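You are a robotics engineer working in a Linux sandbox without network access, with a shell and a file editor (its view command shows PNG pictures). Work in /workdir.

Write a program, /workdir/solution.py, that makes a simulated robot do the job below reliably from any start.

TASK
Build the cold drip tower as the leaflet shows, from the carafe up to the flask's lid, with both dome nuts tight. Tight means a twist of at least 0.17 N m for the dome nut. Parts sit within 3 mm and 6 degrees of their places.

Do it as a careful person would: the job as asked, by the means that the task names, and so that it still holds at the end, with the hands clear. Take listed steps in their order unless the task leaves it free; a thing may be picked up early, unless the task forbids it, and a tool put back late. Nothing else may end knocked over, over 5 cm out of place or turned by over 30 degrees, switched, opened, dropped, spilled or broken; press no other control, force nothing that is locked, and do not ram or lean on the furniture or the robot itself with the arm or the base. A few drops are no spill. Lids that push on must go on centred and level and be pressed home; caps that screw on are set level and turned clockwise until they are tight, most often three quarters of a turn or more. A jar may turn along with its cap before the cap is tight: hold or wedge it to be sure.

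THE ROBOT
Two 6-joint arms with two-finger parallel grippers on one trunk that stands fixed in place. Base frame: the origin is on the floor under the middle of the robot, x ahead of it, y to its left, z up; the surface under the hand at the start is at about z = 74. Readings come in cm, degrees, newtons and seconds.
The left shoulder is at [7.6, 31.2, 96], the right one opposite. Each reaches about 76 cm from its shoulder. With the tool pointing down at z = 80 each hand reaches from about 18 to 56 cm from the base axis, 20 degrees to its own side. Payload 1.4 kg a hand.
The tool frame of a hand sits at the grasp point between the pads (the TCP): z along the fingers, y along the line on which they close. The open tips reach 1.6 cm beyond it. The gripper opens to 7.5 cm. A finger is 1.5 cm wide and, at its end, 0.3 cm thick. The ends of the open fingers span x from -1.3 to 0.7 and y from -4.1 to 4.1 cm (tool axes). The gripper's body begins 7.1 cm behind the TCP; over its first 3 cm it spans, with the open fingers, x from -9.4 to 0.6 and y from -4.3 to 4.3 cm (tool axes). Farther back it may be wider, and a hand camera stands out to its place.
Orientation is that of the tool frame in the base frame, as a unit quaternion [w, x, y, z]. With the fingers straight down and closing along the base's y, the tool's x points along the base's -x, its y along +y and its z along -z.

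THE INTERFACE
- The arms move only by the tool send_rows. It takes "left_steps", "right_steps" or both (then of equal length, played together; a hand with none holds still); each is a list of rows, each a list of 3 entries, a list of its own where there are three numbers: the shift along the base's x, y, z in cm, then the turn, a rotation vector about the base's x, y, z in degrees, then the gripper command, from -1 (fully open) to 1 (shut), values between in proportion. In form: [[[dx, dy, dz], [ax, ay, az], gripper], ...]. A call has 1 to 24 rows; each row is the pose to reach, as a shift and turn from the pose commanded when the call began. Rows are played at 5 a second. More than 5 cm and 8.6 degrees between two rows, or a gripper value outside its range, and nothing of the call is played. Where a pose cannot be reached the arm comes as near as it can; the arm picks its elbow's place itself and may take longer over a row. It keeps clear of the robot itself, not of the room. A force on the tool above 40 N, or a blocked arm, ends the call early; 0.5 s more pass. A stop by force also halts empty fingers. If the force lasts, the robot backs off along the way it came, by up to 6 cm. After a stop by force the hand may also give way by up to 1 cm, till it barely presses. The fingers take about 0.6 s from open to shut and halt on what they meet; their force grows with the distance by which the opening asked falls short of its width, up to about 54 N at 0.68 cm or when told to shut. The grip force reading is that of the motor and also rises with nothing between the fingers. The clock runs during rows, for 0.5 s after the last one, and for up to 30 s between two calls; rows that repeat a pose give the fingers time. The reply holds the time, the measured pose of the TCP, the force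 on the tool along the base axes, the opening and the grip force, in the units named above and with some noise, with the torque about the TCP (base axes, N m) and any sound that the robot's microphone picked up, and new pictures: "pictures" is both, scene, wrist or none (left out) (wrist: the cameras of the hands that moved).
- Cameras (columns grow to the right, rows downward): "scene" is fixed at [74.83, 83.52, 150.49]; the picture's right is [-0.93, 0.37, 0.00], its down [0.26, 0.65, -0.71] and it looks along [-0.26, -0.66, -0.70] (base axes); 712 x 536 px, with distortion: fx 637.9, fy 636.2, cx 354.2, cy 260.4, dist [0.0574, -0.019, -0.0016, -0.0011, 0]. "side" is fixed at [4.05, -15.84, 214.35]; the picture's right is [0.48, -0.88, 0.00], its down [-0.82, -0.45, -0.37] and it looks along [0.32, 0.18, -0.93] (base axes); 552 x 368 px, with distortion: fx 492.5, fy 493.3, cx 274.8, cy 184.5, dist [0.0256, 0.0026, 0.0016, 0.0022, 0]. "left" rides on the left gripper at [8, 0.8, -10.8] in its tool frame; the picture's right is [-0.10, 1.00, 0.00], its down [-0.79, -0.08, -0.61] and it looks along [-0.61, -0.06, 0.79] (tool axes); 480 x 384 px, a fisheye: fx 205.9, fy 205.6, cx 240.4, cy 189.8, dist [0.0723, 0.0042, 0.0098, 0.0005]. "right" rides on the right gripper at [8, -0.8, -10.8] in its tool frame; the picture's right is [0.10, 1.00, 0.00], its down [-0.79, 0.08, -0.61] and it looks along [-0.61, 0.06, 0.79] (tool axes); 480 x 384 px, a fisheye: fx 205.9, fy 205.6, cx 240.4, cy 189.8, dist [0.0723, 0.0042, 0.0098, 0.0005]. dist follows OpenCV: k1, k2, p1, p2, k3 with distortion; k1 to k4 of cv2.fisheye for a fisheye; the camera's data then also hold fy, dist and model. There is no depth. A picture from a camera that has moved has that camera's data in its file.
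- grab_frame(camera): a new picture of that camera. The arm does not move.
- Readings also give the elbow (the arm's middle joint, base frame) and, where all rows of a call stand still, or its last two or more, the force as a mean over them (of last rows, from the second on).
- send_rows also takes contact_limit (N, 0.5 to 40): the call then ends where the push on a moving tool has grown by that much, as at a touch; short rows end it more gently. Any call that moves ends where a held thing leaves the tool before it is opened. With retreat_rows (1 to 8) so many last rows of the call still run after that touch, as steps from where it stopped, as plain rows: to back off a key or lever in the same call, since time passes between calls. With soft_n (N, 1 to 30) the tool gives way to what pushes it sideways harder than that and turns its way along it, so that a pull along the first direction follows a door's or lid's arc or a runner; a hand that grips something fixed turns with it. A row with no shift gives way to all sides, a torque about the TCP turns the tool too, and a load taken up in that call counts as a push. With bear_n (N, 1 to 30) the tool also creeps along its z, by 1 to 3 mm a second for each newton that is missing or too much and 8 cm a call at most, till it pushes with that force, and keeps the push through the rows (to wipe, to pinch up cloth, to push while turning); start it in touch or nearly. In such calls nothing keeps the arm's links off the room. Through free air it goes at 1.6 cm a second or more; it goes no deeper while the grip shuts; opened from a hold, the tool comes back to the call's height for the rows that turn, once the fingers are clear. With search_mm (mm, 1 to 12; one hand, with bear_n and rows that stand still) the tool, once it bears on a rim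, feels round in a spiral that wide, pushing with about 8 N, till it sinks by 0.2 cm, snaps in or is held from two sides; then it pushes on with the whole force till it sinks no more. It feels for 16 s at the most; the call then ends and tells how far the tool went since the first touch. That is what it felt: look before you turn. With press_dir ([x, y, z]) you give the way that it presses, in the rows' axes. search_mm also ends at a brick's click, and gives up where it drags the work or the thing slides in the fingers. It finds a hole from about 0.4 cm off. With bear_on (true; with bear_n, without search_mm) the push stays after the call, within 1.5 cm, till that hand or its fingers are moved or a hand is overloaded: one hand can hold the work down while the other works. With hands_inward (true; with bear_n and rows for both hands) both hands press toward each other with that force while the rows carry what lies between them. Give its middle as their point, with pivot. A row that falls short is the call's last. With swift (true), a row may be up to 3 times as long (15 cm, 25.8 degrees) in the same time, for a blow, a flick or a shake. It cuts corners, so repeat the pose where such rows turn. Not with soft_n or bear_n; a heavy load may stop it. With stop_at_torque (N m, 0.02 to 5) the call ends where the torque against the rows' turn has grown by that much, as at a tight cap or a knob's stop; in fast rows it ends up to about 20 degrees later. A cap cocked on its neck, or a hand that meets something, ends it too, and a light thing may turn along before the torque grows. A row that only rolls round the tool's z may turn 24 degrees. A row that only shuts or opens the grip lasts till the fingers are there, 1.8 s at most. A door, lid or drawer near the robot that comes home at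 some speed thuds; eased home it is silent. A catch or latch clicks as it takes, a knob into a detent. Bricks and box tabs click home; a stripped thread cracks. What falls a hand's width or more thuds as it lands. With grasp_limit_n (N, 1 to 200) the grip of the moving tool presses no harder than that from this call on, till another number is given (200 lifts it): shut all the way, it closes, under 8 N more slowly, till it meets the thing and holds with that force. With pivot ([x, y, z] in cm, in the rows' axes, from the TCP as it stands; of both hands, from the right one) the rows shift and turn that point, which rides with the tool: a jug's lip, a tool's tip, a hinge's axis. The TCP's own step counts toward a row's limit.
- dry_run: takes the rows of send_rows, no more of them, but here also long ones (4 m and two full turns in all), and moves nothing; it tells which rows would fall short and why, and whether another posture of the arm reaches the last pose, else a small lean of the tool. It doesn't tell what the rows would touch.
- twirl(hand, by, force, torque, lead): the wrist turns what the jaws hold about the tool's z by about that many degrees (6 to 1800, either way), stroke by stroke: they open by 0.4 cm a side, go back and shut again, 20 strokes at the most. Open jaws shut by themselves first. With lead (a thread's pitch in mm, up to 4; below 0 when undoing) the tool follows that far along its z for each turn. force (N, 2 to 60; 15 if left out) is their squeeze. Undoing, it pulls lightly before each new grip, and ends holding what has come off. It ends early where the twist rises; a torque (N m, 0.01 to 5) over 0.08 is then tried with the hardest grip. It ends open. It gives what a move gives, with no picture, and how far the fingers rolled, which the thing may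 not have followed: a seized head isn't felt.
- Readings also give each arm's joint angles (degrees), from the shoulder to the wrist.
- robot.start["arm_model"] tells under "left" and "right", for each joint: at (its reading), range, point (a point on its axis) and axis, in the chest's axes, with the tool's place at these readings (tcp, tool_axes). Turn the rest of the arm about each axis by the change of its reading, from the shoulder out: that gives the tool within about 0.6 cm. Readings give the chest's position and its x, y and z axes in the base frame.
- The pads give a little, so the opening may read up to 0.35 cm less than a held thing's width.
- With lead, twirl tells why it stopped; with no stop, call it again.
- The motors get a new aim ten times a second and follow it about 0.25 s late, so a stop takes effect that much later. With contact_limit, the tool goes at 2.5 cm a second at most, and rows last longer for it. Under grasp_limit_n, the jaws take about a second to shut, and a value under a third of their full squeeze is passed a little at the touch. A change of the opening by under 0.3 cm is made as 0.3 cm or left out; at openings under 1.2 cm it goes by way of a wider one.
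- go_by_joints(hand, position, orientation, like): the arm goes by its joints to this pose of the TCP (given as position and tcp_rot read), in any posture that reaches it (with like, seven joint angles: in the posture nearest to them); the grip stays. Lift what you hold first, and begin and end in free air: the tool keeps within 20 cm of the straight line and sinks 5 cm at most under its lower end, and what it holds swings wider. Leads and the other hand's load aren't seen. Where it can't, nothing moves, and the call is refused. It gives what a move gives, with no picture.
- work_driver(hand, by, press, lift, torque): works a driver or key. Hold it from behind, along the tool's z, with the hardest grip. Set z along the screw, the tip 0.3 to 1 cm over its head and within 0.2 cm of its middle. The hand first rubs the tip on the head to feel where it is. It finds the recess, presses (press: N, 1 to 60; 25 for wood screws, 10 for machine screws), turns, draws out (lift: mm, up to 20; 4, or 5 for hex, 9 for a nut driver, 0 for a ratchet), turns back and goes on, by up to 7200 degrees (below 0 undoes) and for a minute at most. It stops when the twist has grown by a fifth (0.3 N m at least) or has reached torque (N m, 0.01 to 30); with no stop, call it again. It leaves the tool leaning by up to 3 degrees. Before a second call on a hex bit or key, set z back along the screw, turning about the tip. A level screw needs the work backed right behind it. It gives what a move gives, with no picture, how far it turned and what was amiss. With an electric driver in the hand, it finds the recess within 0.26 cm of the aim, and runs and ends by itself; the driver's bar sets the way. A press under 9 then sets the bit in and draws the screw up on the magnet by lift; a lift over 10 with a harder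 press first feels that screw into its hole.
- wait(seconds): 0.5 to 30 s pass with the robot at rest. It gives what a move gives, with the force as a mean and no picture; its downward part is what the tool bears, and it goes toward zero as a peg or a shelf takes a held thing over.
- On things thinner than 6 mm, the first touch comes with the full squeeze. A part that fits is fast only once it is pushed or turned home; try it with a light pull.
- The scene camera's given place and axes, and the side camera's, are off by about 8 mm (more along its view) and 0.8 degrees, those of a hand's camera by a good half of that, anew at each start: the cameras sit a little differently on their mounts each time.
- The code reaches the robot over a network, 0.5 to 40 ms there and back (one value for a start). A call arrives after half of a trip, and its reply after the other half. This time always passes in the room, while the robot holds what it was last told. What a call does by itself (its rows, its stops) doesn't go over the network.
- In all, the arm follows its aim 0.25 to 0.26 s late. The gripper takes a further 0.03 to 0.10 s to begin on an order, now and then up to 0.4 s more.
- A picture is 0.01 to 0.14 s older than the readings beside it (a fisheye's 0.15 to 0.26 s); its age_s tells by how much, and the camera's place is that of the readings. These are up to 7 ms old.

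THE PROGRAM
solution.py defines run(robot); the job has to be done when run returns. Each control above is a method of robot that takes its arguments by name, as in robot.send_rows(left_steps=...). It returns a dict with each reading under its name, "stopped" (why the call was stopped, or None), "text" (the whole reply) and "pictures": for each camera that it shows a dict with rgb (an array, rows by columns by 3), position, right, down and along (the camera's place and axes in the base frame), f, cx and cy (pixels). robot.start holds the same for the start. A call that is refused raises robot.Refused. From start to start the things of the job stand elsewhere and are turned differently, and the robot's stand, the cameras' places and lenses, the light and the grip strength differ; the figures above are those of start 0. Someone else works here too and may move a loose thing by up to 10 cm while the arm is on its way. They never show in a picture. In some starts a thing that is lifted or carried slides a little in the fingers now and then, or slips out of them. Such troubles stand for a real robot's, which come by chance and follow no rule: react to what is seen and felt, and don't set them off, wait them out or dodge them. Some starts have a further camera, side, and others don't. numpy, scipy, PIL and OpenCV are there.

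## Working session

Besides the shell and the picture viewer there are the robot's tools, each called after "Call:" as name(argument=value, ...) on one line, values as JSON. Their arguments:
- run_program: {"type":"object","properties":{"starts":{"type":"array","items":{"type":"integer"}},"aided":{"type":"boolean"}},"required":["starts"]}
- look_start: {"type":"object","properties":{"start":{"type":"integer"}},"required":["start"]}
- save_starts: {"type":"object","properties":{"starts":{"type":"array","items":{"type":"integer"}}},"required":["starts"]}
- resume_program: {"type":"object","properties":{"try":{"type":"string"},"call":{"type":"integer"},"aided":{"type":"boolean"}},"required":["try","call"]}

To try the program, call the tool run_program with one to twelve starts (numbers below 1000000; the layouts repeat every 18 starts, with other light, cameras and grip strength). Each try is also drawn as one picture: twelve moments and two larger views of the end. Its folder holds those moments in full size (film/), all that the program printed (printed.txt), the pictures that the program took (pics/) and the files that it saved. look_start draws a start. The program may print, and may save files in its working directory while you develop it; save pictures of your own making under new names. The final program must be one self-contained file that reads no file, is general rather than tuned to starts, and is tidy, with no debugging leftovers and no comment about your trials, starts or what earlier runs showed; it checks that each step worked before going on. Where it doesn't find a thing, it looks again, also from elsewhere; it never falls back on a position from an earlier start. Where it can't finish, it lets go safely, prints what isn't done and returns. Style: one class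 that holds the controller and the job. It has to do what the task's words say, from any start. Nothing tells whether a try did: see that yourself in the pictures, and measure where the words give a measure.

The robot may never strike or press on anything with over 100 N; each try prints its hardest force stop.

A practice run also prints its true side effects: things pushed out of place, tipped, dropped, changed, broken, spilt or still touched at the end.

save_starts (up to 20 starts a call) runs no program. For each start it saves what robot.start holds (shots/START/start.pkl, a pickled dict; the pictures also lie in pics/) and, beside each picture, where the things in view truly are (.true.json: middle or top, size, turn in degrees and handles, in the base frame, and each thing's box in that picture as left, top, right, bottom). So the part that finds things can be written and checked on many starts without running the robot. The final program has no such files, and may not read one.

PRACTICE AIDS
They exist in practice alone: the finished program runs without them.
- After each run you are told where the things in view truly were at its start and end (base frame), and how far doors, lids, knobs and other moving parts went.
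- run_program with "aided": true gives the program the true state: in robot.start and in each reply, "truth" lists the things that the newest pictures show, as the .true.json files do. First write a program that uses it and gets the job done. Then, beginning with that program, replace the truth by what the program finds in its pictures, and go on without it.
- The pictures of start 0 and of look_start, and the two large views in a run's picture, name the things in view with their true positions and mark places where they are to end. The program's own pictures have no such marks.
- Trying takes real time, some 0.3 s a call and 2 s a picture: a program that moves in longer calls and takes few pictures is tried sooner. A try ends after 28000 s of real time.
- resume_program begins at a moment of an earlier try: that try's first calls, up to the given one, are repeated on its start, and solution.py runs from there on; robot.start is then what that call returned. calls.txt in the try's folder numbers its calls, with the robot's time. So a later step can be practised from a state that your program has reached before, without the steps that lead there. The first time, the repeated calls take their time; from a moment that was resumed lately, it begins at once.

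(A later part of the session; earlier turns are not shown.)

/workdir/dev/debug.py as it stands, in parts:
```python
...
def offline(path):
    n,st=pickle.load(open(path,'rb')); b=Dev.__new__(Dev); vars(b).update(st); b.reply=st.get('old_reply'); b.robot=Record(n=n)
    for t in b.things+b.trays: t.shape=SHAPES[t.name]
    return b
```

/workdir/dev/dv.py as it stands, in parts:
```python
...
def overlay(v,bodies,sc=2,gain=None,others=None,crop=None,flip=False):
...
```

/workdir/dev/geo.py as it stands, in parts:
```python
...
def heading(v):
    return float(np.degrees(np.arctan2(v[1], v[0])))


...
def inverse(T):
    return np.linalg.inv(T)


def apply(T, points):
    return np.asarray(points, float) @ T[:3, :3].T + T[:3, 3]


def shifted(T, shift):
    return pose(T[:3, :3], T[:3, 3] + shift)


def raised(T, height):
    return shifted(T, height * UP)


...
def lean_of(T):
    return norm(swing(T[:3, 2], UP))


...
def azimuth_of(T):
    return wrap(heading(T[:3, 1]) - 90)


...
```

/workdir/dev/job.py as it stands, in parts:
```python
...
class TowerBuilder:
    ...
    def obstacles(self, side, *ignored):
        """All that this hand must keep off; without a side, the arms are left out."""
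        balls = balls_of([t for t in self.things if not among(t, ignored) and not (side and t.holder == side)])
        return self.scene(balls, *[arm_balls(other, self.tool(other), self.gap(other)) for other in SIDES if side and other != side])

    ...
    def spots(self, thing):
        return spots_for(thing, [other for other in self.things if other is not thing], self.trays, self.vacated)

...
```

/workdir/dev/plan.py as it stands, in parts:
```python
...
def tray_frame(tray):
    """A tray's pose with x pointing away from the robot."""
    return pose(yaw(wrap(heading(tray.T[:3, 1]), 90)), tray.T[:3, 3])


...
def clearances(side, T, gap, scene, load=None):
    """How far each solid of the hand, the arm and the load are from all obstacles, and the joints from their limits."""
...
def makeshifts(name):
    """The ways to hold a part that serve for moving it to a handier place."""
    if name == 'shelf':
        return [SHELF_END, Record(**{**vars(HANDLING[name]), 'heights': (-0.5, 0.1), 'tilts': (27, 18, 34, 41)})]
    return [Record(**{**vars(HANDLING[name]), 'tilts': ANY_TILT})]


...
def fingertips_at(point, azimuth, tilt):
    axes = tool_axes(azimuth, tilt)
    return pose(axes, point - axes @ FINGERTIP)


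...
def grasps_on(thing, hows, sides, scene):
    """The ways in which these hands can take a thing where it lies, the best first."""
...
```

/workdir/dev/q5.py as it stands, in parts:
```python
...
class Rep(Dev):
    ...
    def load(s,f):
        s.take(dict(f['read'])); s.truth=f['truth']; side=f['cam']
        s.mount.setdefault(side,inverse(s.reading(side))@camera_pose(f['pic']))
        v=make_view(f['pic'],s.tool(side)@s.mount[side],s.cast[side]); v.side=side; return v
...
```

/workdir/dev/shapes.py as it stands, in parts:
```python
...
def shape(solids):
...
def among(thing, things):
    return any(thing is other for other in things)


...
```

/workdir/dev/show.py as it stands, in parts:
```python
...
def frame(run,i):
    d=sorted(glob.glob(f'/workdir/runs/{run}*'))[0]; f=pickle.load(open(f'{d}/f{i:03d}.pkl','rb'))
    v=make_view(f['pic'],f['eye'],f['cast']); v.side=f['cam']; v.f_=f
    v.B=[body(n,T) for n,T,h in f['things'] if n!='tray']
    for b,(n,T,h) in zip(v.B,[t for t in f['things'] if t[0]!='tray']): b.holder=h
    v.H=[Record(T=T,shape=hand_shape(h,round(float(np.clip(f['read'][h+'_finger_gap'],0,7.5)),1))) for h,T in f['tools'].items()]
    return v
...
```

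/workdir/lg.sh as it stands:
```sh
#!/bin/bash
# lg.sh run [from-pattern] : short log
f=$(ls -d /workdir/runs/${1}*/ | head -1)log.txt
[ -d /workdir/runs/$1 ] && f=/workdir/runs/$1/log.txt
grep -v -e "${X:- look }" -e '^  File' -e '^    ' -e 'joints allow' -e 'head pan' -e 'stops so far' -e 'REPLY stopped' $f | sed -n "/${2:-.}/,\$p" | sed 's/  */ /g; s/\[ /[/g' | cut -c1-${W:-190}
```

```bash
cd /workdir/dev; python3 show.py 051_start52 nut- 2.6 236 237 238 239 240; cat > q7.py <<'E'
from debug import *
b=offline('/workdir/runs/051_start52/state_10.pkl')
nut=[t for t in b.things if t.name=='nut' and not among(t,b.tower)][0]
for i in (238,239,240,241):
    f=pickle.load(open(f'/workdir/runs/051_start52/f{i}.pkl','rb')); T=f['tools']['right']
    print(i,T[:3,3],round(azimuth_of(T)),round(180-lean_of(T)),*clearances('right',T,2.4,b.obstacles(None,nut)),f['read']['right_elbow'],f['read']['right_joint angles'])
E
python3 q7.py
```

```text
238 [ 27.99 -14.91  80.33] 58 4 [4.2  4.17 5.67 5.67 6.2  6.2  6.76 6.39 9.16 5.93 5.84 7.87 9.  ] 50.19394759075995 [15.8, -23.12, 120.4] [35.4, 22.2, 0.0, 121.7, 37.1, 84.6, -21.9]
239 [ 28.17 -14.31  80.14] 59 4 [4.01 3.86 6.07 6.07 6.22 6.22 6.76 6.61 9.38 6.19 6.09 7.56 9.  ] 49.21667538030607 [16.2, -22.48, 120.1] [36.4, 23.9, 0.0, 119.8, 38.0, 85.2, -21.0]
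240 [ 29.05 -13.59  82.28] 55 34 [ 6.22  6.22  6.32  6.32  5.5   5.23  6.1   7.45  4.58 10.49 10.2  -1.38  9.  ] 8.368232896329062 [23.2, -15.11, 112.29] [40.8, 51.9, 0.0, 81.6, 79.0, 94.6, -12.8]
241 [ 28.84 -13.25  76.6 ] 58 39 [ 0.61  0.65  0.72  0.83 -0.28 -0.01  0.22  1.37  3.69  6.67  9.27 -0.48  9.  ] 10.081306116357055 [24.91, -13.2, 108.51] [41.7, 61.7, 0.0, 81.6, 74.6, 95.1, -12.9]
```

View /workdir/v/s.png

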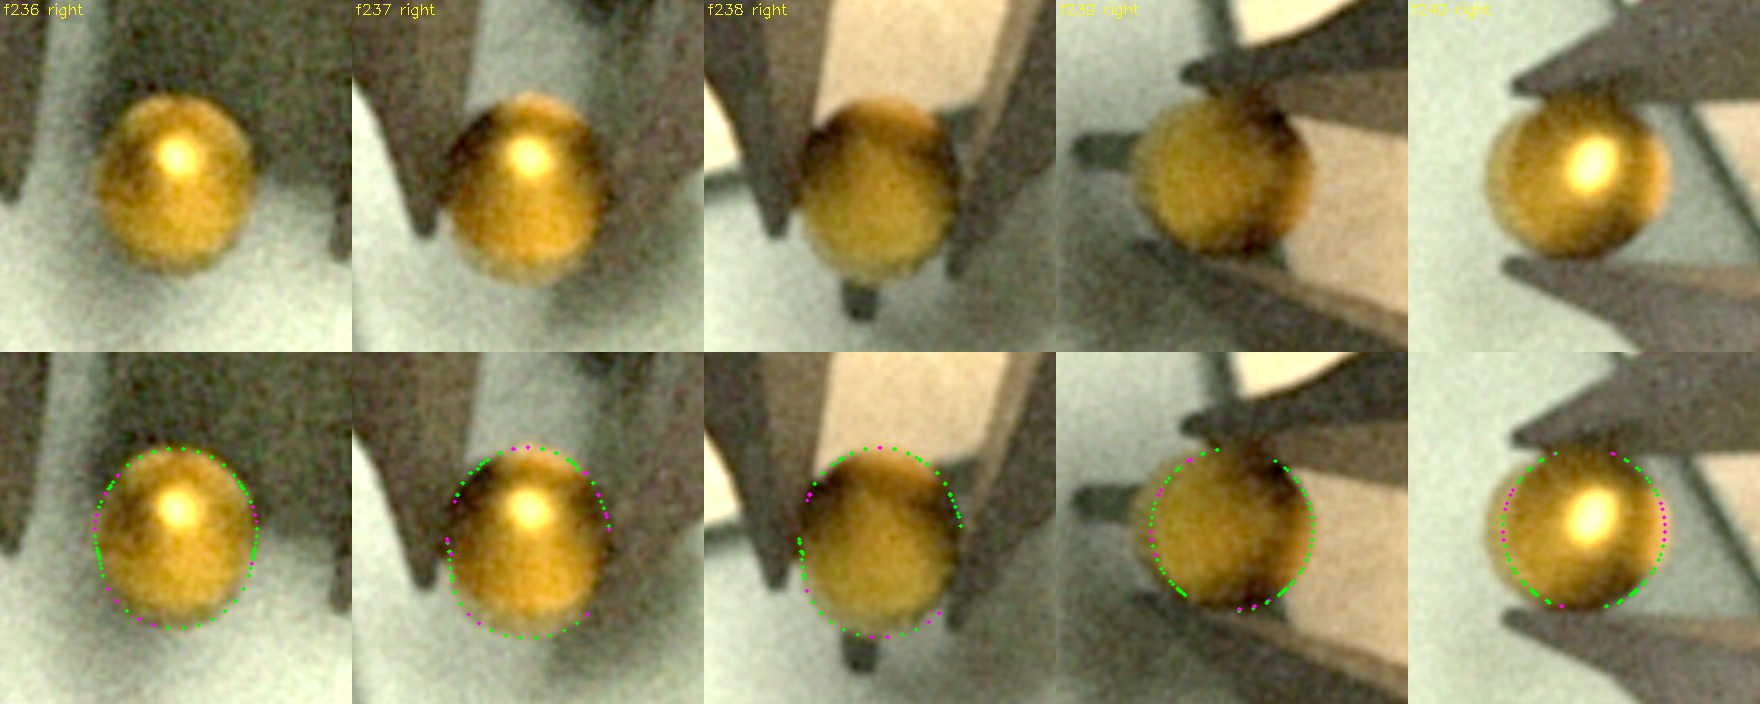

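```bash
cd /workdir; W=200 X=xxxx ./lg.sh 051_start38 'saved 10' | grep -v -e stroke -e 'hardest press' | sed 's/ F \[.*//' | cut -c1-175 | awk 'NR<=22 || !/ look /' | head -84
```

```text
[528 684s] == saved 10
[528 684s] pick nut right az 63 tilt 6 worst 1.2 [23.22 -31.02 74.41]
[530 696s] f225 look r valv:0.84/0.9/42 base:-? shel:-? cara:-? nut:0.99/1.0/75 err[-0.28 -0.19 -0. ] lean 0.0/0
[532 698s] f226 look r valv:-? base:-? shel:-? cara:-? nut:0.96/1.0/89 err[-0.29 -0.18 -0. ] lean 0.0/0
[537 704s] f227 look r valv:0.86/0.8/21 base:-? shel:-? cara:-? nut*:0.81/0.8/67 err[-0.32 -0.21 0.09] lean 0.7/0
[537 704s] gap 2.3 grip moved [0.02 0.02 -0.09 0.31 0.37 0.14]
[537 704s] STAND nut [29.76 -13.71 74.42] (0,)
[539 709s] f228 look r shel:0.92/0.6/48 base:0.92/0.9/35 valv:0.91/1.0/125 cara:-? nut*:0.89/0.8/71 err[-0.04 -0.08 -0. ] lean 1.7/0
[541 710s] f229 look r shel:0.87/0.6/44 base:0.89/0.9/39 valv:0.89/1.0/127 cara:-? nut*:0.98/0.9/66 err[-0.02 -0.13 -0. ] lean 0.6/2
[543 712s] f230 look r valv:0.89/1.0/120 base:0.92/0.9/42 shel:0.81/0.6/29 cara:-? nut*:0.82/0.8/67 err[-0.2 -0.1 -0.07] lean 0.9/8
[545 714s] f231 look r valv:0.90/1.0/104 base:0.96/0.9/43 shel:-? cara:-? nut*:0.43/0.5/53? err[-0.52 -0.41 -2.23] lean 0.6/50
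[546 716s] let go
[549 718s] f232 look r valv:0.88/1.0/138 base:0.91/0.9/16 shel:0.92/0.7/16 cara:-? nut:0.63/0.6/56 err[0.48 1.36 -1.84] lean 3.1/51
[549 718s] TRUTH elsewhere nut [30.8, -13.3, 77.8] tilt 51 yaw 70.0
[549 718s] pick nut right az 43 tilt 34 worst 2.0 [31.21 -11.93 74.77]
[552 724s] f233 look r valv:0.88/1.0/69 base:0.90/0.9/114 shel:-? shel:0.92/0.9/12 nut:0.46/0.7/70? err[0.48 1.35 -1.84] lean 3.1/51
[552 724s] TROUBLE RuntimeError('the nut is not where it was') pick:546 < fetch:638 < add_part:868 < persist:959
[552 724s] == saved t1
[552 724s] FIND AGAIN nut [31.22 -11.94 74.77]
[555 728s] f234 look r shel:-? shel:0.86/0.9/66 base:0.94/0.8/99 spac:-? 
[555 728s] pick nut right az 103 tilt 37 worst 2.2 [31.57 -12.69 74.85]
[557 732s] f235 look r valv:0.80/1.0/117 base:0.92/0.9/138 shel:0.95/0.8/21 shel:0.95/0.8/30 nut:0.33/0.5/78! err[0.85 0.62 -1.76] lean 3.8/51
[557 732s] TROUBLE RuntimeError('the nut is not where it was') pick:546 < fetch:638 < add_part:868 < persist:959
[557 732s] == saved t2
[557 732s] FIND AGAIN nut [31.57 -12.69 74.85]
[560 737s] pick nut right az 103 tilt 35 worst 2.2 [31.5 -12.76 74.93]
[562 742s] TROUBLE RuntimeError('the nut is not where it was') pick:546 < fetch:638 < add_part:868 < persist:959
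[562 742s] == saved t3
[562 742s] FIND AGAIN nut [31.5 -12.76 74.93]
[565 747s] pick nut right az 43 tilt 31 worst 2.2 [31.47 -12.8 75. ]
[576 761s] gap 2.27 grip moved [-0.03 0.05 -0.18 -0.74 -0.72 1.12]
[576 761s] seat nut
[581 773s] miss [0.88 1.44 -3.84 1.31 0.15 -0. ] true [-1.2 -1.71 3.85] 50
[584 775s] miss [0.22 0.22 -2.76 0.43 -0.2 0. ] true [-0.5 -0.41 2.75] 50
[587 776s] miss [0.09 -0.08 -1.75 -0.41 -0.76 0. ] true [-0.4 -0.11 1.75] 49
[590 778s] miss [-0.09 -0.02 -1.72 -0.22 -0.28 0. ] true [-0.2 -0.21 1.65] 49
[593 779s] miss [-0.33 -0.3 -1.65 -1.74 1.28 0. ] true [0.01 -0.01 1.65] 47
[593 779s] wiggle (3.0, 0.25)
[596 783s] miss [-0.33 -0.29 -1.67 -0.47 1. 0. ] true [0.01 -0.01 1.65] 48
[596 783s] wiggle (4.5, 0.4)
[599 787s] miss [-0.27 -0.23 -1.69 -1.01 1.08 0. ] true [-0.09 -0.01 1.65] 48
[603 790s] miss [0.12 0.21 -2.69 0.18 -0.23 0. ] true [-0.39 -0.41 2.65] 50
[606 792s] miss [0.06 0.13 -1.75 0.35 -0.21 0. ] true [-0.39 -0.31 1.65] 50
[609 794s] miss [0.02 0.05 -1.64 -0.1 0.11 0. ] true [-0.29 -0.31 1.55] 51
[612 795s] miss [-0.06 -0.08 -1.62 -2.12 0.02 0. ] true [-0.19 -0.21 1.55] 55
[612 795s] wiggle (3.0, 0.25)
[615 800s] miss [0.33 0.34 -1.25 0.06 -1.07 0. ] true [-0.59 -0.51 1.15] 58
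[618 802s] miss [0.34 0.33 -1.24 -1.16 -1.08 0. ] true [-0.59 -0.51 1.15] 57
[618 802s] wiggle (3.0, 0.25)
[621 806s] miss [0.34 0.33 -1.26 -0.6 0.06 0. ] true [-0.59 -0.51 1.15] 58
[621 806s] wiggle (4.5, 0.4)
[624 811s] miss [0.44 0.42 -1.19 -0.14 -0.06 0. ] true [-0.69 -0.61 1.15] 59
[628 814s] miss [0.29 0.22 -2.82 0.08 -0.7 0. ] true [-0.49 -0.31 2.65] 60
[631 816s] miss [-0.01 -0.07 -1.79 -0.33 -0.06 0. ] true [-0.19 -0.11 1.65] 60
[634 818s] miss [-0.02 -0.07 -1.61 -2. 1.02 0. ] true [-0.19 -0.11 1.55] 59
[634 818s] wiggle (3.0, 0.25)
[637 822s] miss [0.27 0.34 -1.3 0.4 -0.77 0. ] true [-0.49 -0.51 1.15] 63
[640 824s] miss [0.28 0.35 -1.31 0.25 -0.39 0. ] true [-0.49 -0.51 1.15] 62
[640 824s] wiggle (3.0, 0.25)
[643 829s] miss [0.14 0.25 -1.63 -21.17 23.05 0. ] true [-0.49 -0.51 1.15] 62
[643 829s] wiggle (4.5, 0.4)
[644 832s] REPLY right hand out of reach, approached as far as the arm can row 10 (row 10: joint 4 at its end (1 is at the shoulder); short by 0.2 cm and 5.0 degrees)
[644 832s] CUT right hand out of reach, approached as far as the arm can
[644 832s] TROUBLE RuntimeError('right hand out of reach, approached as far as the arm can') drive:381 < follow:386 < wiggle:407 < sink:749 < seat:723 < add_part:870 < persist
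[644 832s] == saved t4
[644 832s] STAND nut [23.82 -16.07 74.46] (0,)
[653 848s] let go
[656 850s] pick nut right az 101 tilt 34 worst 1.1 [23.99 -16.22 74.29]
[669 867s] gap 2.3 grip moved [-0.18 0.1 0.05 -2.82 -0.36 1.31]
[669 867s] seat nut
[673 875s] miss [0.25 0.55 -4.67 -35.62 20.11 0. ] true [-0.69 -1.31 4.25] 89
[673 875s] TROUBLE RuntimeError('the nut has turned in the fingers') check_grip:703 < line_up:733 < seat:721 < add_part:870 < persist:959
[673 875s] == saved t5
[673 875s] STAND nut [29.76 -13.71 74.42] (0,)
[682 892s] let go
[685 895s] pick nut right az 54 tilt 32 worst 2.0 [28.63 -14.68 74.48]
[696 909s] gap 2.27 grip moved [-0.23 0.08 0.04 -0.63 -1.82 0.11]
[696 909s] seat nut
[702 923s] miss [0.21 -0.41 -4.22 -1.92 -1.09 0. ] true [-0.6 -0.1 4.25] 91
[705 925s] miss [-0.23 -0.42 -2.14 -0.88 -0.92 0. ] true [-0.21 -0.1 2.34] 92
[708 926s] miss [-0.27 0.12 -1.9 -0.35 -0.34 0. ] true [-0.11 -0.6 2.04] 92
[711 928s] miss [0.02 -0.06 -1.77 0.17 -0.03 0. ] true [-0.51 -0.5 1.84] 93
[714 930s] miss [0.03 -0.03 -0.95 -0.26 0.64 0. ] true [-0.51 -0.5 1.04] 92
[717 931s] miss [0.01 -0.06 -0.95 -1.21 0.71 0. ] true [-0.51 -0.5 1.04] 92
```

```bash
cd /workdir/dev; ls /workdir/runs/051_start42/film | head -20; grep -n "pick valve\|pick lid" -A2 /workdir/runs/051_start42/log.txt | cut -c1-60; python3 - <<'E'
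import pickle,cv2,numpy as np
ims=[]
for run,i in (('051_start38',228),('051_start38',233)):
    f=pickle.load(open(f'/workdir/runs/{run}/f{i:03d}.pkl','rb')); im=f['pic']['rgb'].astype(float); im=np.clip(im*170/np.percentile(im,85),0,255).astype(np.uint8)
    ims.append(cv2.resize(im[::-1,::-1],None,fx=2,fy=2,interpolation=cv2.INTER_CUBIC))
cv2.imwrite('/workdir/v/s.png',np.hstack(ims)[...,::-1])
E
```

```text
00_0s.png
01_48s.png
02_80s.png
03_120s.png
04_202s.png
05_282s.png
06_434s.png
07_602s.png
08_745s.png
09_873s.png
10_1076s.png
11_1144s.png
504:[652 920s] pick valve right az 17 tilt 45 worst 2.3 [ 44
505-[655 926s]   f261 look r shel:0.95/0.7/24 base:0.92/0.9/
506-[657 928s]   f262 look r shel:0.96/0.8/23 base:0.87/0.9/
--
631:[801 1096s] pick lid left az 10 tilt 44 worst 3.0 [38.85
632-[804 1102s]   f335 look l spac:-? lid:0.78/0.7/160 err[-
633-[806 1103s]   f336 look l lid:0.72/0.6/160 err[-0.23  0.
```

View /workdir/v/s.png

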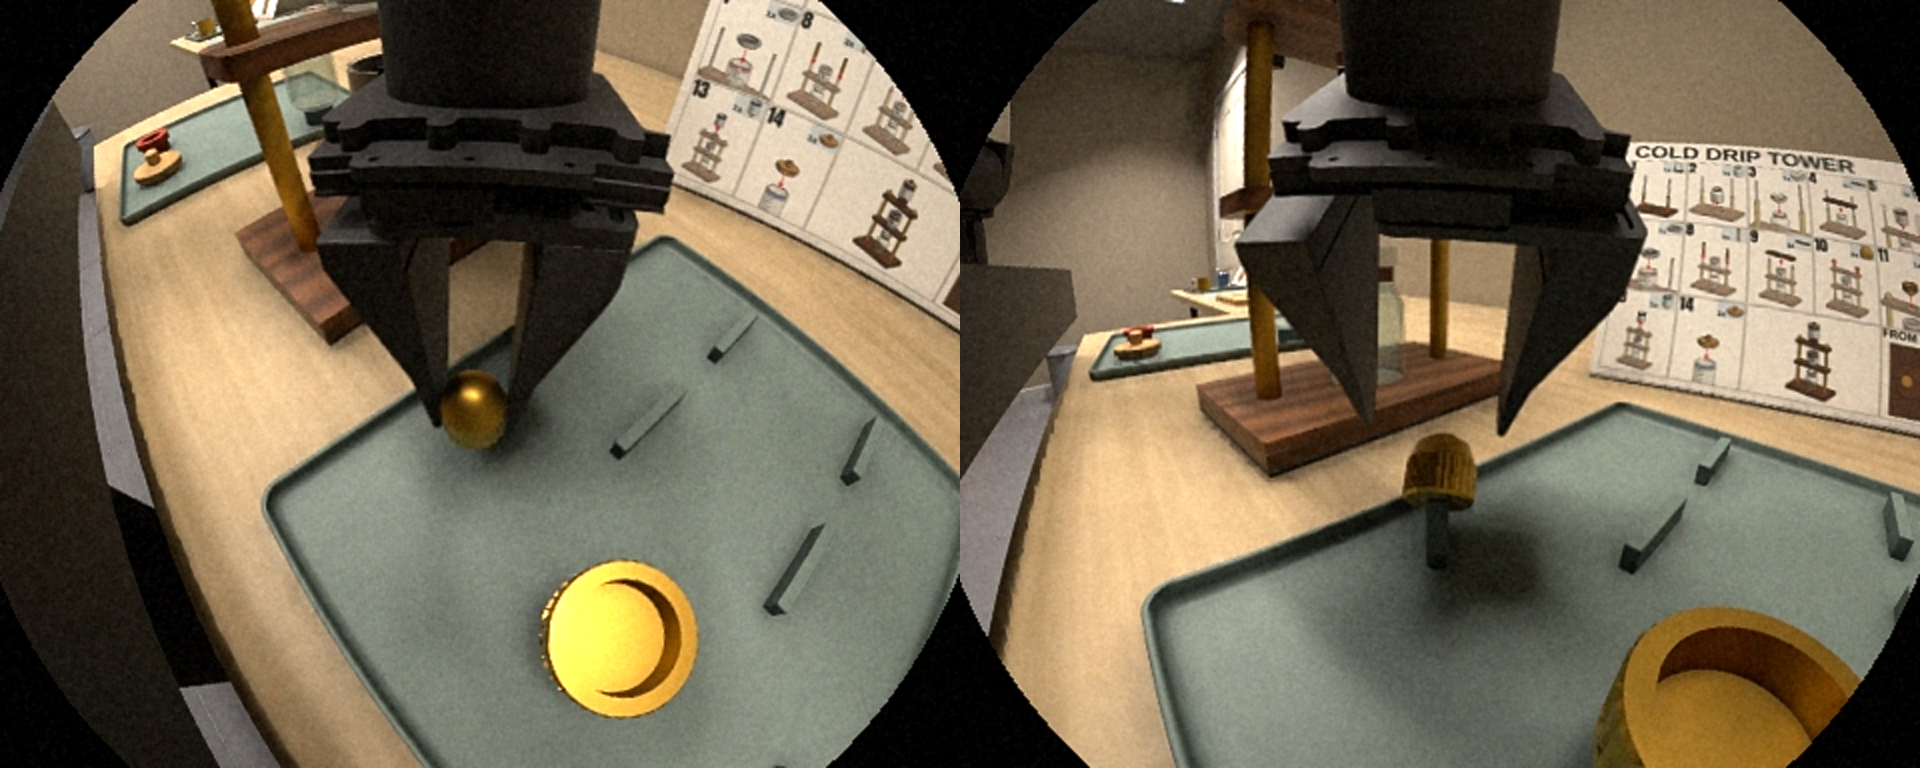

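```bash
cd /workdir/dev; python3 - <<'E'
import pickle,cv2,numpy as np,glob
from show import *
ims=[]
for run,i in (('051_start42',263),('051_start42',335)):
    f=pickle.load(open(f'/workdir/runs/{run}/f{i:03d}.pkl','rb')); im=f['pic']['rgb'].astype(float); im=np.clip(im*170/np.percentile(im,85),0,255).astype(np.uint8)
    ims.append(cv2.resize(im[::-1,::-1],None,fx=1.5,fy=1.5,interpolation=cv2.INTER_CUBIC)[...,::-1])
im=cv2.imread('/workdir/runs/051_start42/film/11_1144s.png'); print(im.shape)
ims.append(cv2.resize(im,None,fx=576/im.shape[0],fy=576/im.shape[0])[:,100:-100])
cv2.imwrite('/workdir/v/s.png',np.hstack(ims))
# where the pegs and cups are, in the trays' frames
from debug import offline
from plan import tray_frame
for r in ('051_start42','051_start38','051_start53','051_start44'):
    b=offline(f'/workdir/runs/{r}/state_survey.pkl')
    print(r,[(t.name,apply(inverse(tray_frame(b.trays[int(t.name!='flask')])),t.T[:3,3])[:2]) for t in b.things if t.name in('spacer','valve','flask','nut')])
E
```

```text
(400, 640, 3)
051_start42 [('flask', array([ 8.8, -8.6])), ('spacer', array([-5.38, 10.44])), ('spacer', array([-5.31, -9.82])), ('valve', array([-6.88,  0.34])), ('nut', array([-11.11,   7.95])), ('nut', array([-11.08,  -7.28]))]
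051_start38 [('flask', array([ 8.79, -8.63])), ('spacer', array([-5.58,  9.99])), ('spacer', array([ -5.53, -10.08])), ('valve', array([-7.08, -0.05])), ('nut', array([-11.29,   7.51])), ('nut', array([-11.25,  -7.59]))]
051_start53 [('flask', array([ 8.69, -8.59])), ('spacer', array([-5.67, -9.99])), ('spacer', array([-5.71, 10.07])), ('valve', array([-7.21,  0.05])), ('nut', array([-11.39,   7.58])), ('nut', array([-11.37,  -7.51]))]
051_start44 [('flask', array([ 8.86, -8.66])), ('spacer', array([ -5.57, -10.05])), ('spacer', array([-5.67, 10.11])), ('valve', array([-7.18,  0.02])), ('nut', array([-11.32,  -7.54])), ('nut', array([-11.4 ,   7.57]))]
```

View /workdir/v/s.png

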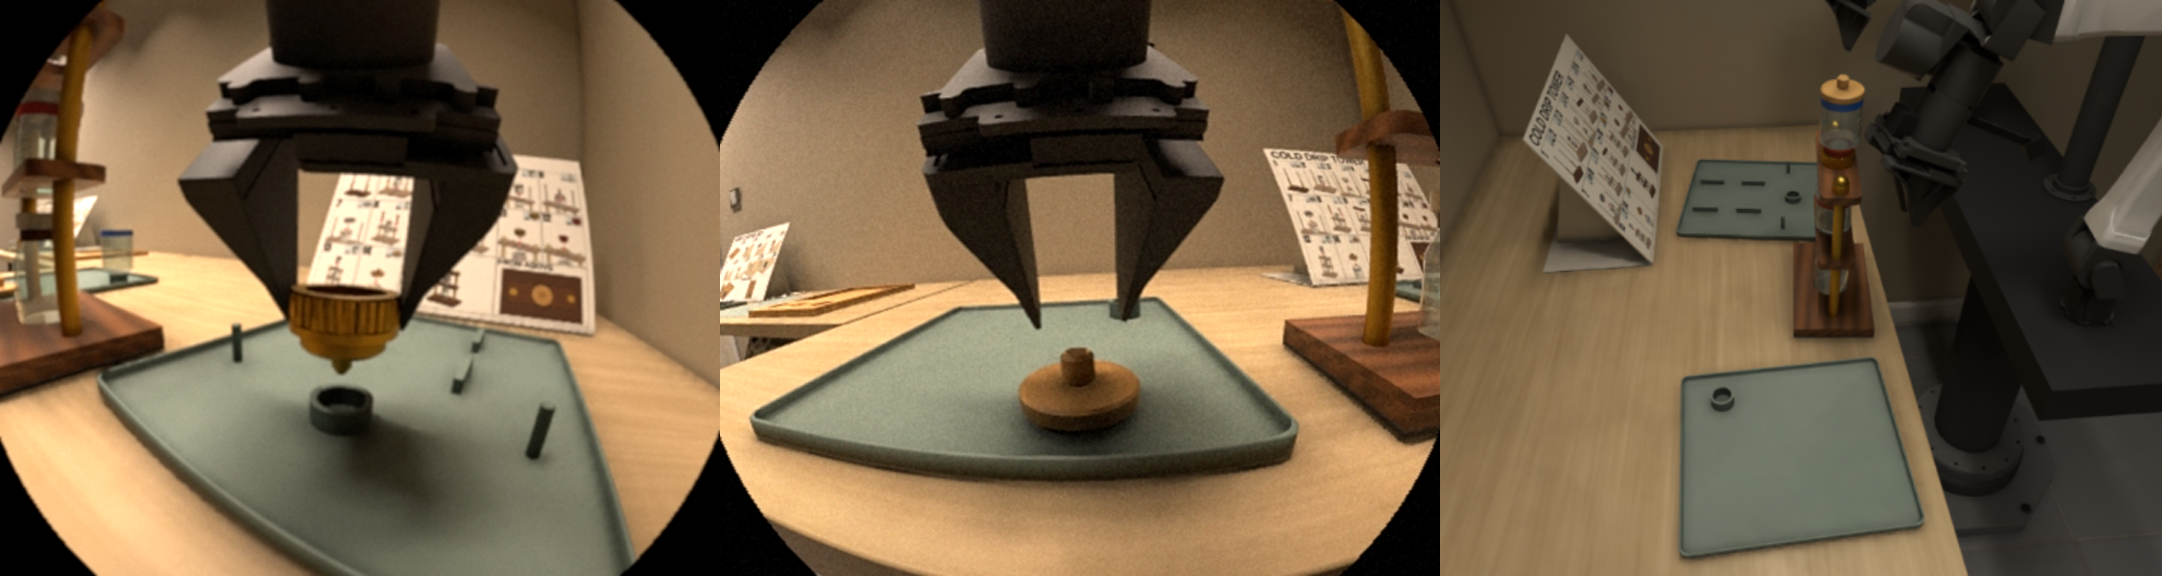

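```bash
cd /workdir; W=180 X=xxxx ./lg.sh 051_start61 'saved 8' | head -24; echo; W=180 X=xxxx ./lg.sh 051_start49 'saved 8' | head -24; echo;  W=180 X=xxxx ./lg.sh 051_start49 'saved 2' | head -24; W=200 X=xxxx ./lg.sh 051_start41 | grep -i -e beak | head -12
```

```text
[384 467s] == saved 8
[384 467s] RAKE
[384 467s] raked False
[384 467s] TROUBLE RuntimeError('no hand can take the shelf to its place') fetch:645 < add_part:868 < persist:959
[384 467s] == saved t1
[384 467s] FIND AGAIN shelf [69.58 -19.47 75.3 ]
[387 473s] f186 look r cara:-? valv:-? coll:-? flas:0.83/0.7/50 
[387 473s] RAKE
[387 473s] raked False
[387 473s] TROUBLE RuntimeError('no hand can take the shelf to its place') fetch:645 < add_part:868 < persist:959
[387 473s] == saved t2
[387 473s] FIND AGAIN shelf [69.74 -19.55 75.03]
[389 474s] f187 look r cara:-? valv:-? coll:-? flas:0.87/0.7/50 
[389 474s] RAKE
[389 474s] raked False
[389 474s] TROUBLE RuntimeError('no hand can take the shelf to its place') fetch:645 < add_part:868 < persist:959
[389 474s] == saved t3
[389 474s] FIND AGAIN shelf [69.73 -19.52 75.12]
[391 475s] f188 look r cara:-? valv:-? coll:-? flas:0.82/0.7/50 
[391 475s] RAKE
[391 475s] raked False
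[391 475s] TROUBLE RuntimeError('no hand can take the shelf to its place') fetch:645 < add_part:868 < persist:959
[391 475s] == saved t4
[391 475s] FIND AGAIN shelf [69.84 -19.46 75.07]

[433 579s] == saved 8
[433 579s] RAKE
[437 589s] f205 look r flas:0.84/1.0/27 shel:0.83/0.8/291 err[-0. 0.28 -0.19] lean 6.4/6
[440 596s] FIND AGAIN shelf [68.28 -9.44 74.92]
[443 599s] f206 look r spac:1.00/0.8/18 base:0.99/0.8/55 shel:0.86/0.8/31 beak:0.96/0.9/10 
[443 599s] TRUTH elsewhere shelf [69.7, -7.6, 75.9] tilt 9 yaw 67.0
[443 599s] raked True
[443 599s] RAKE
[445 603s] f207 look r flas:-? shel:0.83/0.8/290 err[0.13 0.26 -0.25] lean 8.7/9
[449 611s] FIND AGAIN shelf [66.66 -13.66 75.06]
[452 614s] f208 look r spac:1.00/0.8/30 base:0.98/0.9/63 shel:0.95/0.9/30 beak:0.92/0.8/11 
[452 614s] raked True
[452 614s] RAKE
[454 624s] f209 look r flas:-? shel:0.83/1.0/270 err[0.19 0.24 -0.24] lean 3.3/4
[457 631s] FIND AGAIN shelf [64.49 -18.32 75.26]
[460 634s] f210 look r spac:1.00/0.9/21 base:0.97/0.9/59 shel:0.92/0.9/24 beak:-? 
[460 634s] TRUTH elsewhere shelf [65.2, -16.1, 75.9] tilt 9 yaw 79.0
[460 634s] TRUTH elsewhere nut [41.4, -25.3, 75.6] tilt 0 yaw 82.0
[460 634s] raked True
[460 634s] RAKE
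[460 634s] raked False
[460 634s] TROUBLE RuntimeError('no hand can take the shelf to its place') fetch:645 < add_part:868 < persist:959
[460 634s] == saved t2
[460 634s] FIND AGAIN shelf [65.13 -15.91 75.16]

[119 180s] == saved 2
[119 180s] RAKE
[119 180s] raked False
[119 180s] pick shelf right az -4 tilt 33 worst 0.4 [56.25 -22.21 75.36]
[122 190s] f53 look r spac:0.97/0.9/110 valv:0.85/1.0/84 shel:0.84/0.9/160 shel:0.86/1.0/245 err[0.07 0.24 -0.09] lean 3.3/3
[125 192s] f54 look r spac:0.97/0.9/82 valv:0.79/1.0/112 shel:0.67/0.8/161 shel:0.90/0.9/237 err[0.04 0.24 -0.08] lean 3.2/3
[135 213s] RELOCATE right [-0.74 0.43 -0.29 0.22 0.18 -0.6 ]
[135 213s] f55 look r spac:0.98/0.9/53 valv:0.87/1.0/76 shel:0.77/0.9/105 shel*:0.49/0.7/253 err[-2.03 -0.32 -0.99] lean 31.8/1
[135 213s] gap 3.08 grip moved [2.07 -1.03 0.57 -4.51 29.96 1.19]
[135 213s] STAND shelf [56. -17.41 75.56] (-8,)
[137 219s] f56 look r spac:0.99/1.0/70 shel:0.84/0.9/158 flas:0.86/0.9/13 shel*:0.59/0.8/100 err[-0.72 -0.49 -2.58] lean 9.0/23
[139 222s] f57 look r spac:1.00/1.0/92 valv:0.89/1.0/95 shel:0.75/1.0/28 flas:0.75/0.9/30 shel*:0.45/0.4/100? err[-0.85 -0.66 -2.61] lean 8.6/24
[141 226s] f58 look r spac:0.97/1.0/33 spac:1.00/1.0/35 valv:0.79/1.0/135 shel:0.44/0.8/40? shel*:0.44/0.6/134 err[-0.29 -0.31 -1.74] lean 8.1/25
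[143 229s] f59 look r spac:1.00/1.0/108 spac:-? valv:0.84/0.9/212 shel:-? shel*:0.82/0.8/68 err[0.07 -0.39 -1.42] lean 3.9/25
[144 230s] let go
[147 234s] f60 look r spac:1.00/1.0/102 valv:0.86/0.8/191 spac:1.00/1.0/100 shel:0.60/0.7/107 shel:0.40/0.9/145! err[-0.26 0.19 -0.07] lean 0.1/2
[147 234s] pick shelf right az 35 tilt 33 worst 0.8 [55.94 -17.4 75.53]
[150 240s] f61 look r valv:0.81/0.9/204 spac:0.97/0.9/96 shel:0.60/0.9/43 base:0.89/0.9/59 shel:0.31/0.4/273! err[-0.25 0.19 -0.07] lean 0.1/2
[150 240s] TROUBLE RuntimeError('the shelf is not where it was') pick:546 < fetch:638 < add_part:868 < persist:959
[150 240s] == saved t1
[150 240s] FIND AGAIN shelf [55.95 -17.41 75.53]
[153 244s] f62 look r base:0.82/0.8/177 spac:0.97/0.9/64 spac:0.98/1.0/56 cara:0.48/0.9/22? 
[153 244s] f63 find r ['shelf'] shel:0.92/1.0/135 shelf err[-0.21 0.51 -0.33] lean 5.2/2
[153 244s] pick shelf right az -24 tilt 38 worst 0.8 [56.03 -17.11 75.28]
[6 10s] f3 find l ['flask', 'beaker', 'carafe'] flas:0.89/0.6/90 cara:0.84/0.8/62 flask err[-0.16 -0.13 0.05] lean 0.1/0 | carafe err[-0.12 0.06 -0.03] lean 0.2/0
[10 21s] f5 find l ['flask', 'beaker', 'carafe'] flas:0.89/0.7/98 cara:0.93/0.8/61 flask err[-0.14 -0.2 0.05] lean 0.1/0 | carafe err[-0.14 -0.09 -0.03] lean 0.1/0
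[14 26s] f7 find r ['beaker'] 
[16 29s] f8 find l ['flask', 'beaker', 'carafe'] flas:0.88/0.6/91 cara:0.87/0.8/64 flask err[-0.14 -0.07 0.05] lean 0.1/0 | carafe err[-0.14 0.11 -0.03] lean 0.1/0
[18 33s] f9 find r ['beaker'] 
[20 36s] f10 find l ['flask', 'beaker'] flas:0.87/0.7/81 flask err[-0.12 -0. 0.04] lean 0.1/0
[23 40s] f11 find r ['beaker'] 
[25 45s] f12 find l ['flask', 'beaker', 'carafe'] flas:0.90/0.7/102 cara:0.90/0.8/61 flask err[-0.14 0.04 0.05] lean 0.0/0 | carafe err[-0.14 0.16 -0.03] lean 0.0/0
[27 48s] f13 find r ['beaker'] 
[29 52s] f14 find l ['flask', 'beaker'] flas:0.83/0.7/64 flask err[-0.18 0.12 0.05] lean 0.4/0
[31 57s] f15 find r ['beaker'] 
[33 62s] f16 find l ['flask', 'beaker', 'carafe'] flas:0.83/0.6/83 cara:0.82/0.7/65 flask err[-0.14 0.14 0.05] lean 0.1/0 | carafe err[-0.08 0.31 -0.03] lean 0.2/0
```

```bash
cd /workdir/dev; cat > q7.py <<'E'
from debug import *
import show
b=offline('/workdir/runs/051_start61/state_t1.pkl')
sh=[t for t in b.things if t.name=='shelf' and not among(t,b.tower)][0]; scene=b.obstacles(None,sh)
print(sh.T[:3,3],lean_of(sh.T),len(b.spots(sh)),tray_frame(b.trays[1])[:3,3],heading(tray_frame(b.trays[1])[:3,0]))
hole=apply(sh.T,.55*UP)
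for tilt in range(40,58,4):
    T=fingertips_at(hole,heading(hole-SHOULDERS['right']),tilt)
    for A in (T,raised(T,3.5),shifted(T,[-5.8,-5.3,0])): print(tilt,*clearances('right',A,0,scene))
b=offline('/workdir/runs/051_start49/state_t2.pkl')
sh=[t for t in b.things if t.name=='shelf' and not among(t,b.tower)][0]; scene=b.obstacles(None,sh)
print(sh.T,lean_of(sh.T),len(b.spots(sh)),tray_frame(b.trays[1])[:3,3],heading(tray_frame(b.trays[1])[:3,0]))
for o in grasps_on(sh,makeshifts('shelf')+[HANDLING['shelf']],SIDES,scene)[:6]:
    T=sh.T@o.grasp; print(o.how is SHELF_END,o.side,round(180-lean_of(T)),round(o.picking,2),*clearances(o.side,T,o.how.opened,scene))
E
python3 q7.py; python3 - <<'E'
from show import *
ims=[]
for run,i in (('051_start41',2),('051_start49',54),('051_start49',55),('051_start49',210)):
    v=frame(run,i); ims.append(overlay(v,v.B,2,others=v.B+v.H,flip=True)[200:,120:-120])
cv2.imwrite('/workdir/v/s.png',np.vstack([np.hstack(ims[:2]),np.hstack(ims[2:])])[...,::-1])
E
```

```text
[ 69.58 -19.47  75.3 ] 9.07496635796952 5 [ 51.23 -23.17  74.01] -2.8046319339803745
40 [1.44 1.44 2.41 2.41 3.18 3.46 3.6  4.7  6.74 3.25 2.47 9.   9.  ] 2.0066878394035044
40 [4.3  4.33 4.66 4.66 4.02 4.31 4.44 5.55 8.38 6.35 5.35 9.   9.  ] 1.1325234492139344
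40 [1.44 1.44 2.58 2.82 3.54 3.54 3.92 4.88 6.98 1.6  1.5  9.   9.  ] 21.11501280467197
44 [1.44 1.44 2.36 2.36 3.33 3.33 3.76 4.51 6.41 2.62 2.33 9.   9.  ] 6.814464635619828
44 [4.45 4.45 4.59 4.68 4.84 5.13 5.29 6.45 8.92 5.49 4.49 9.   9.  ] 6.107260218586468
44 [1.44 1.44 2.46 2.82 3.28 3.28 3.71 4.61 6.71 1.39 1.48 9.   9.  ] 25.938537478791822
48 [1.44 1.44 2.3  2.3  3.13 3.13 3.52 4.19 6.09 1.96 2.17 9.   9.  ] 11.376964684559205
48 [4.56 4.58 4.71 4.79 5.67 5.73 5.91 6.57 8.67 4.56 3.16 9.   9.  ] 10.87345672306796
48 [1.44 1.44 2.32 2.75 3.08 3.08 3.48 4.31 6.41 0.79 0.86 8.04 9.  ] 30.50946573563934
52 [1.44 1.44 2.29 2.23 2.91 2.91 3.26 3.89 5.79 1.57 1.19 9.   9.  ] 15.644387352485083
52 [4.63 4.66 4.81 4.89 5.67 5.67 5.62 6.43 8.47 3.84 2.51 9.   9.  ] 15.382261642498214
52 [1.44 1.44 2.17 2.69 2.87 2.87 3.22 3.99 6.09 0.74 0.22 7.   9.  ] 34.77489802281521
56 [1.44 1.44 2.21 2.14 2.67 2.67 2.99 3.61 5.51 1.43 0.21 7.95 9.  ] 19.566055891257655
56 [4.7  4.73 4.88 4.88 5.57 5.57 5.52 6.12 8.02 3.08 2.33 9.   9.  ] 19.583712510819396
56 [ 1.44  1.44  2.    2.69  2.63  2.63  2.95  3.65  5.75  0.57 -0.37  5.96  9.  ] 38.67877329873017
[[  0.21  -0.97   0.14  65.13]
 [  0.98   0.2   -0.07 -15.91]
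 [  0.04   0.15   0.99  75.16]
 [  0.     0.     0.     1.  ]] 9.16985472465937 10 [ 54.55 -17.35  74.01] -3.0945943646319733
False right 32 0.35 [0.16 0.21 2.47 1.59 3.47 3.47 4.07 4.23 6.33 3.45 1.95 9.   9.  ] 9.107203953752823
False right 33 0.35 [0.15 0.22 2.43 1.69 3.45 3.69 3.96 4.39 6.49 3.73 2.23 9.   9.  ] 10.919019719620763
False right 33 0.35 [0.14 0.23 2.4  1.88 3.01 3.95 3.39 4.67 6.77 3.82 2.32 9.   9.  ] 12.089825157795588
False right 34 0.27 [0.14 0.24 2.36 2.19 2.62 4.23 2.95 4.47 6.37 3.37 2.19 9.   9.  ] 12.609939729078732
False right 35 0.14 [0.13 0.26 2.33 2.49 2.47 3.89 2.96 3.99 5.89 3.12 2.11 9.   9.  ] 12.474752412252315
False right 36 0.03 [0.13 0.27 2.29 2.49 2.49 3.39 2.92 3.89 5.79 3.25 1.99 9.   9.  ] 11.683185931244232
```

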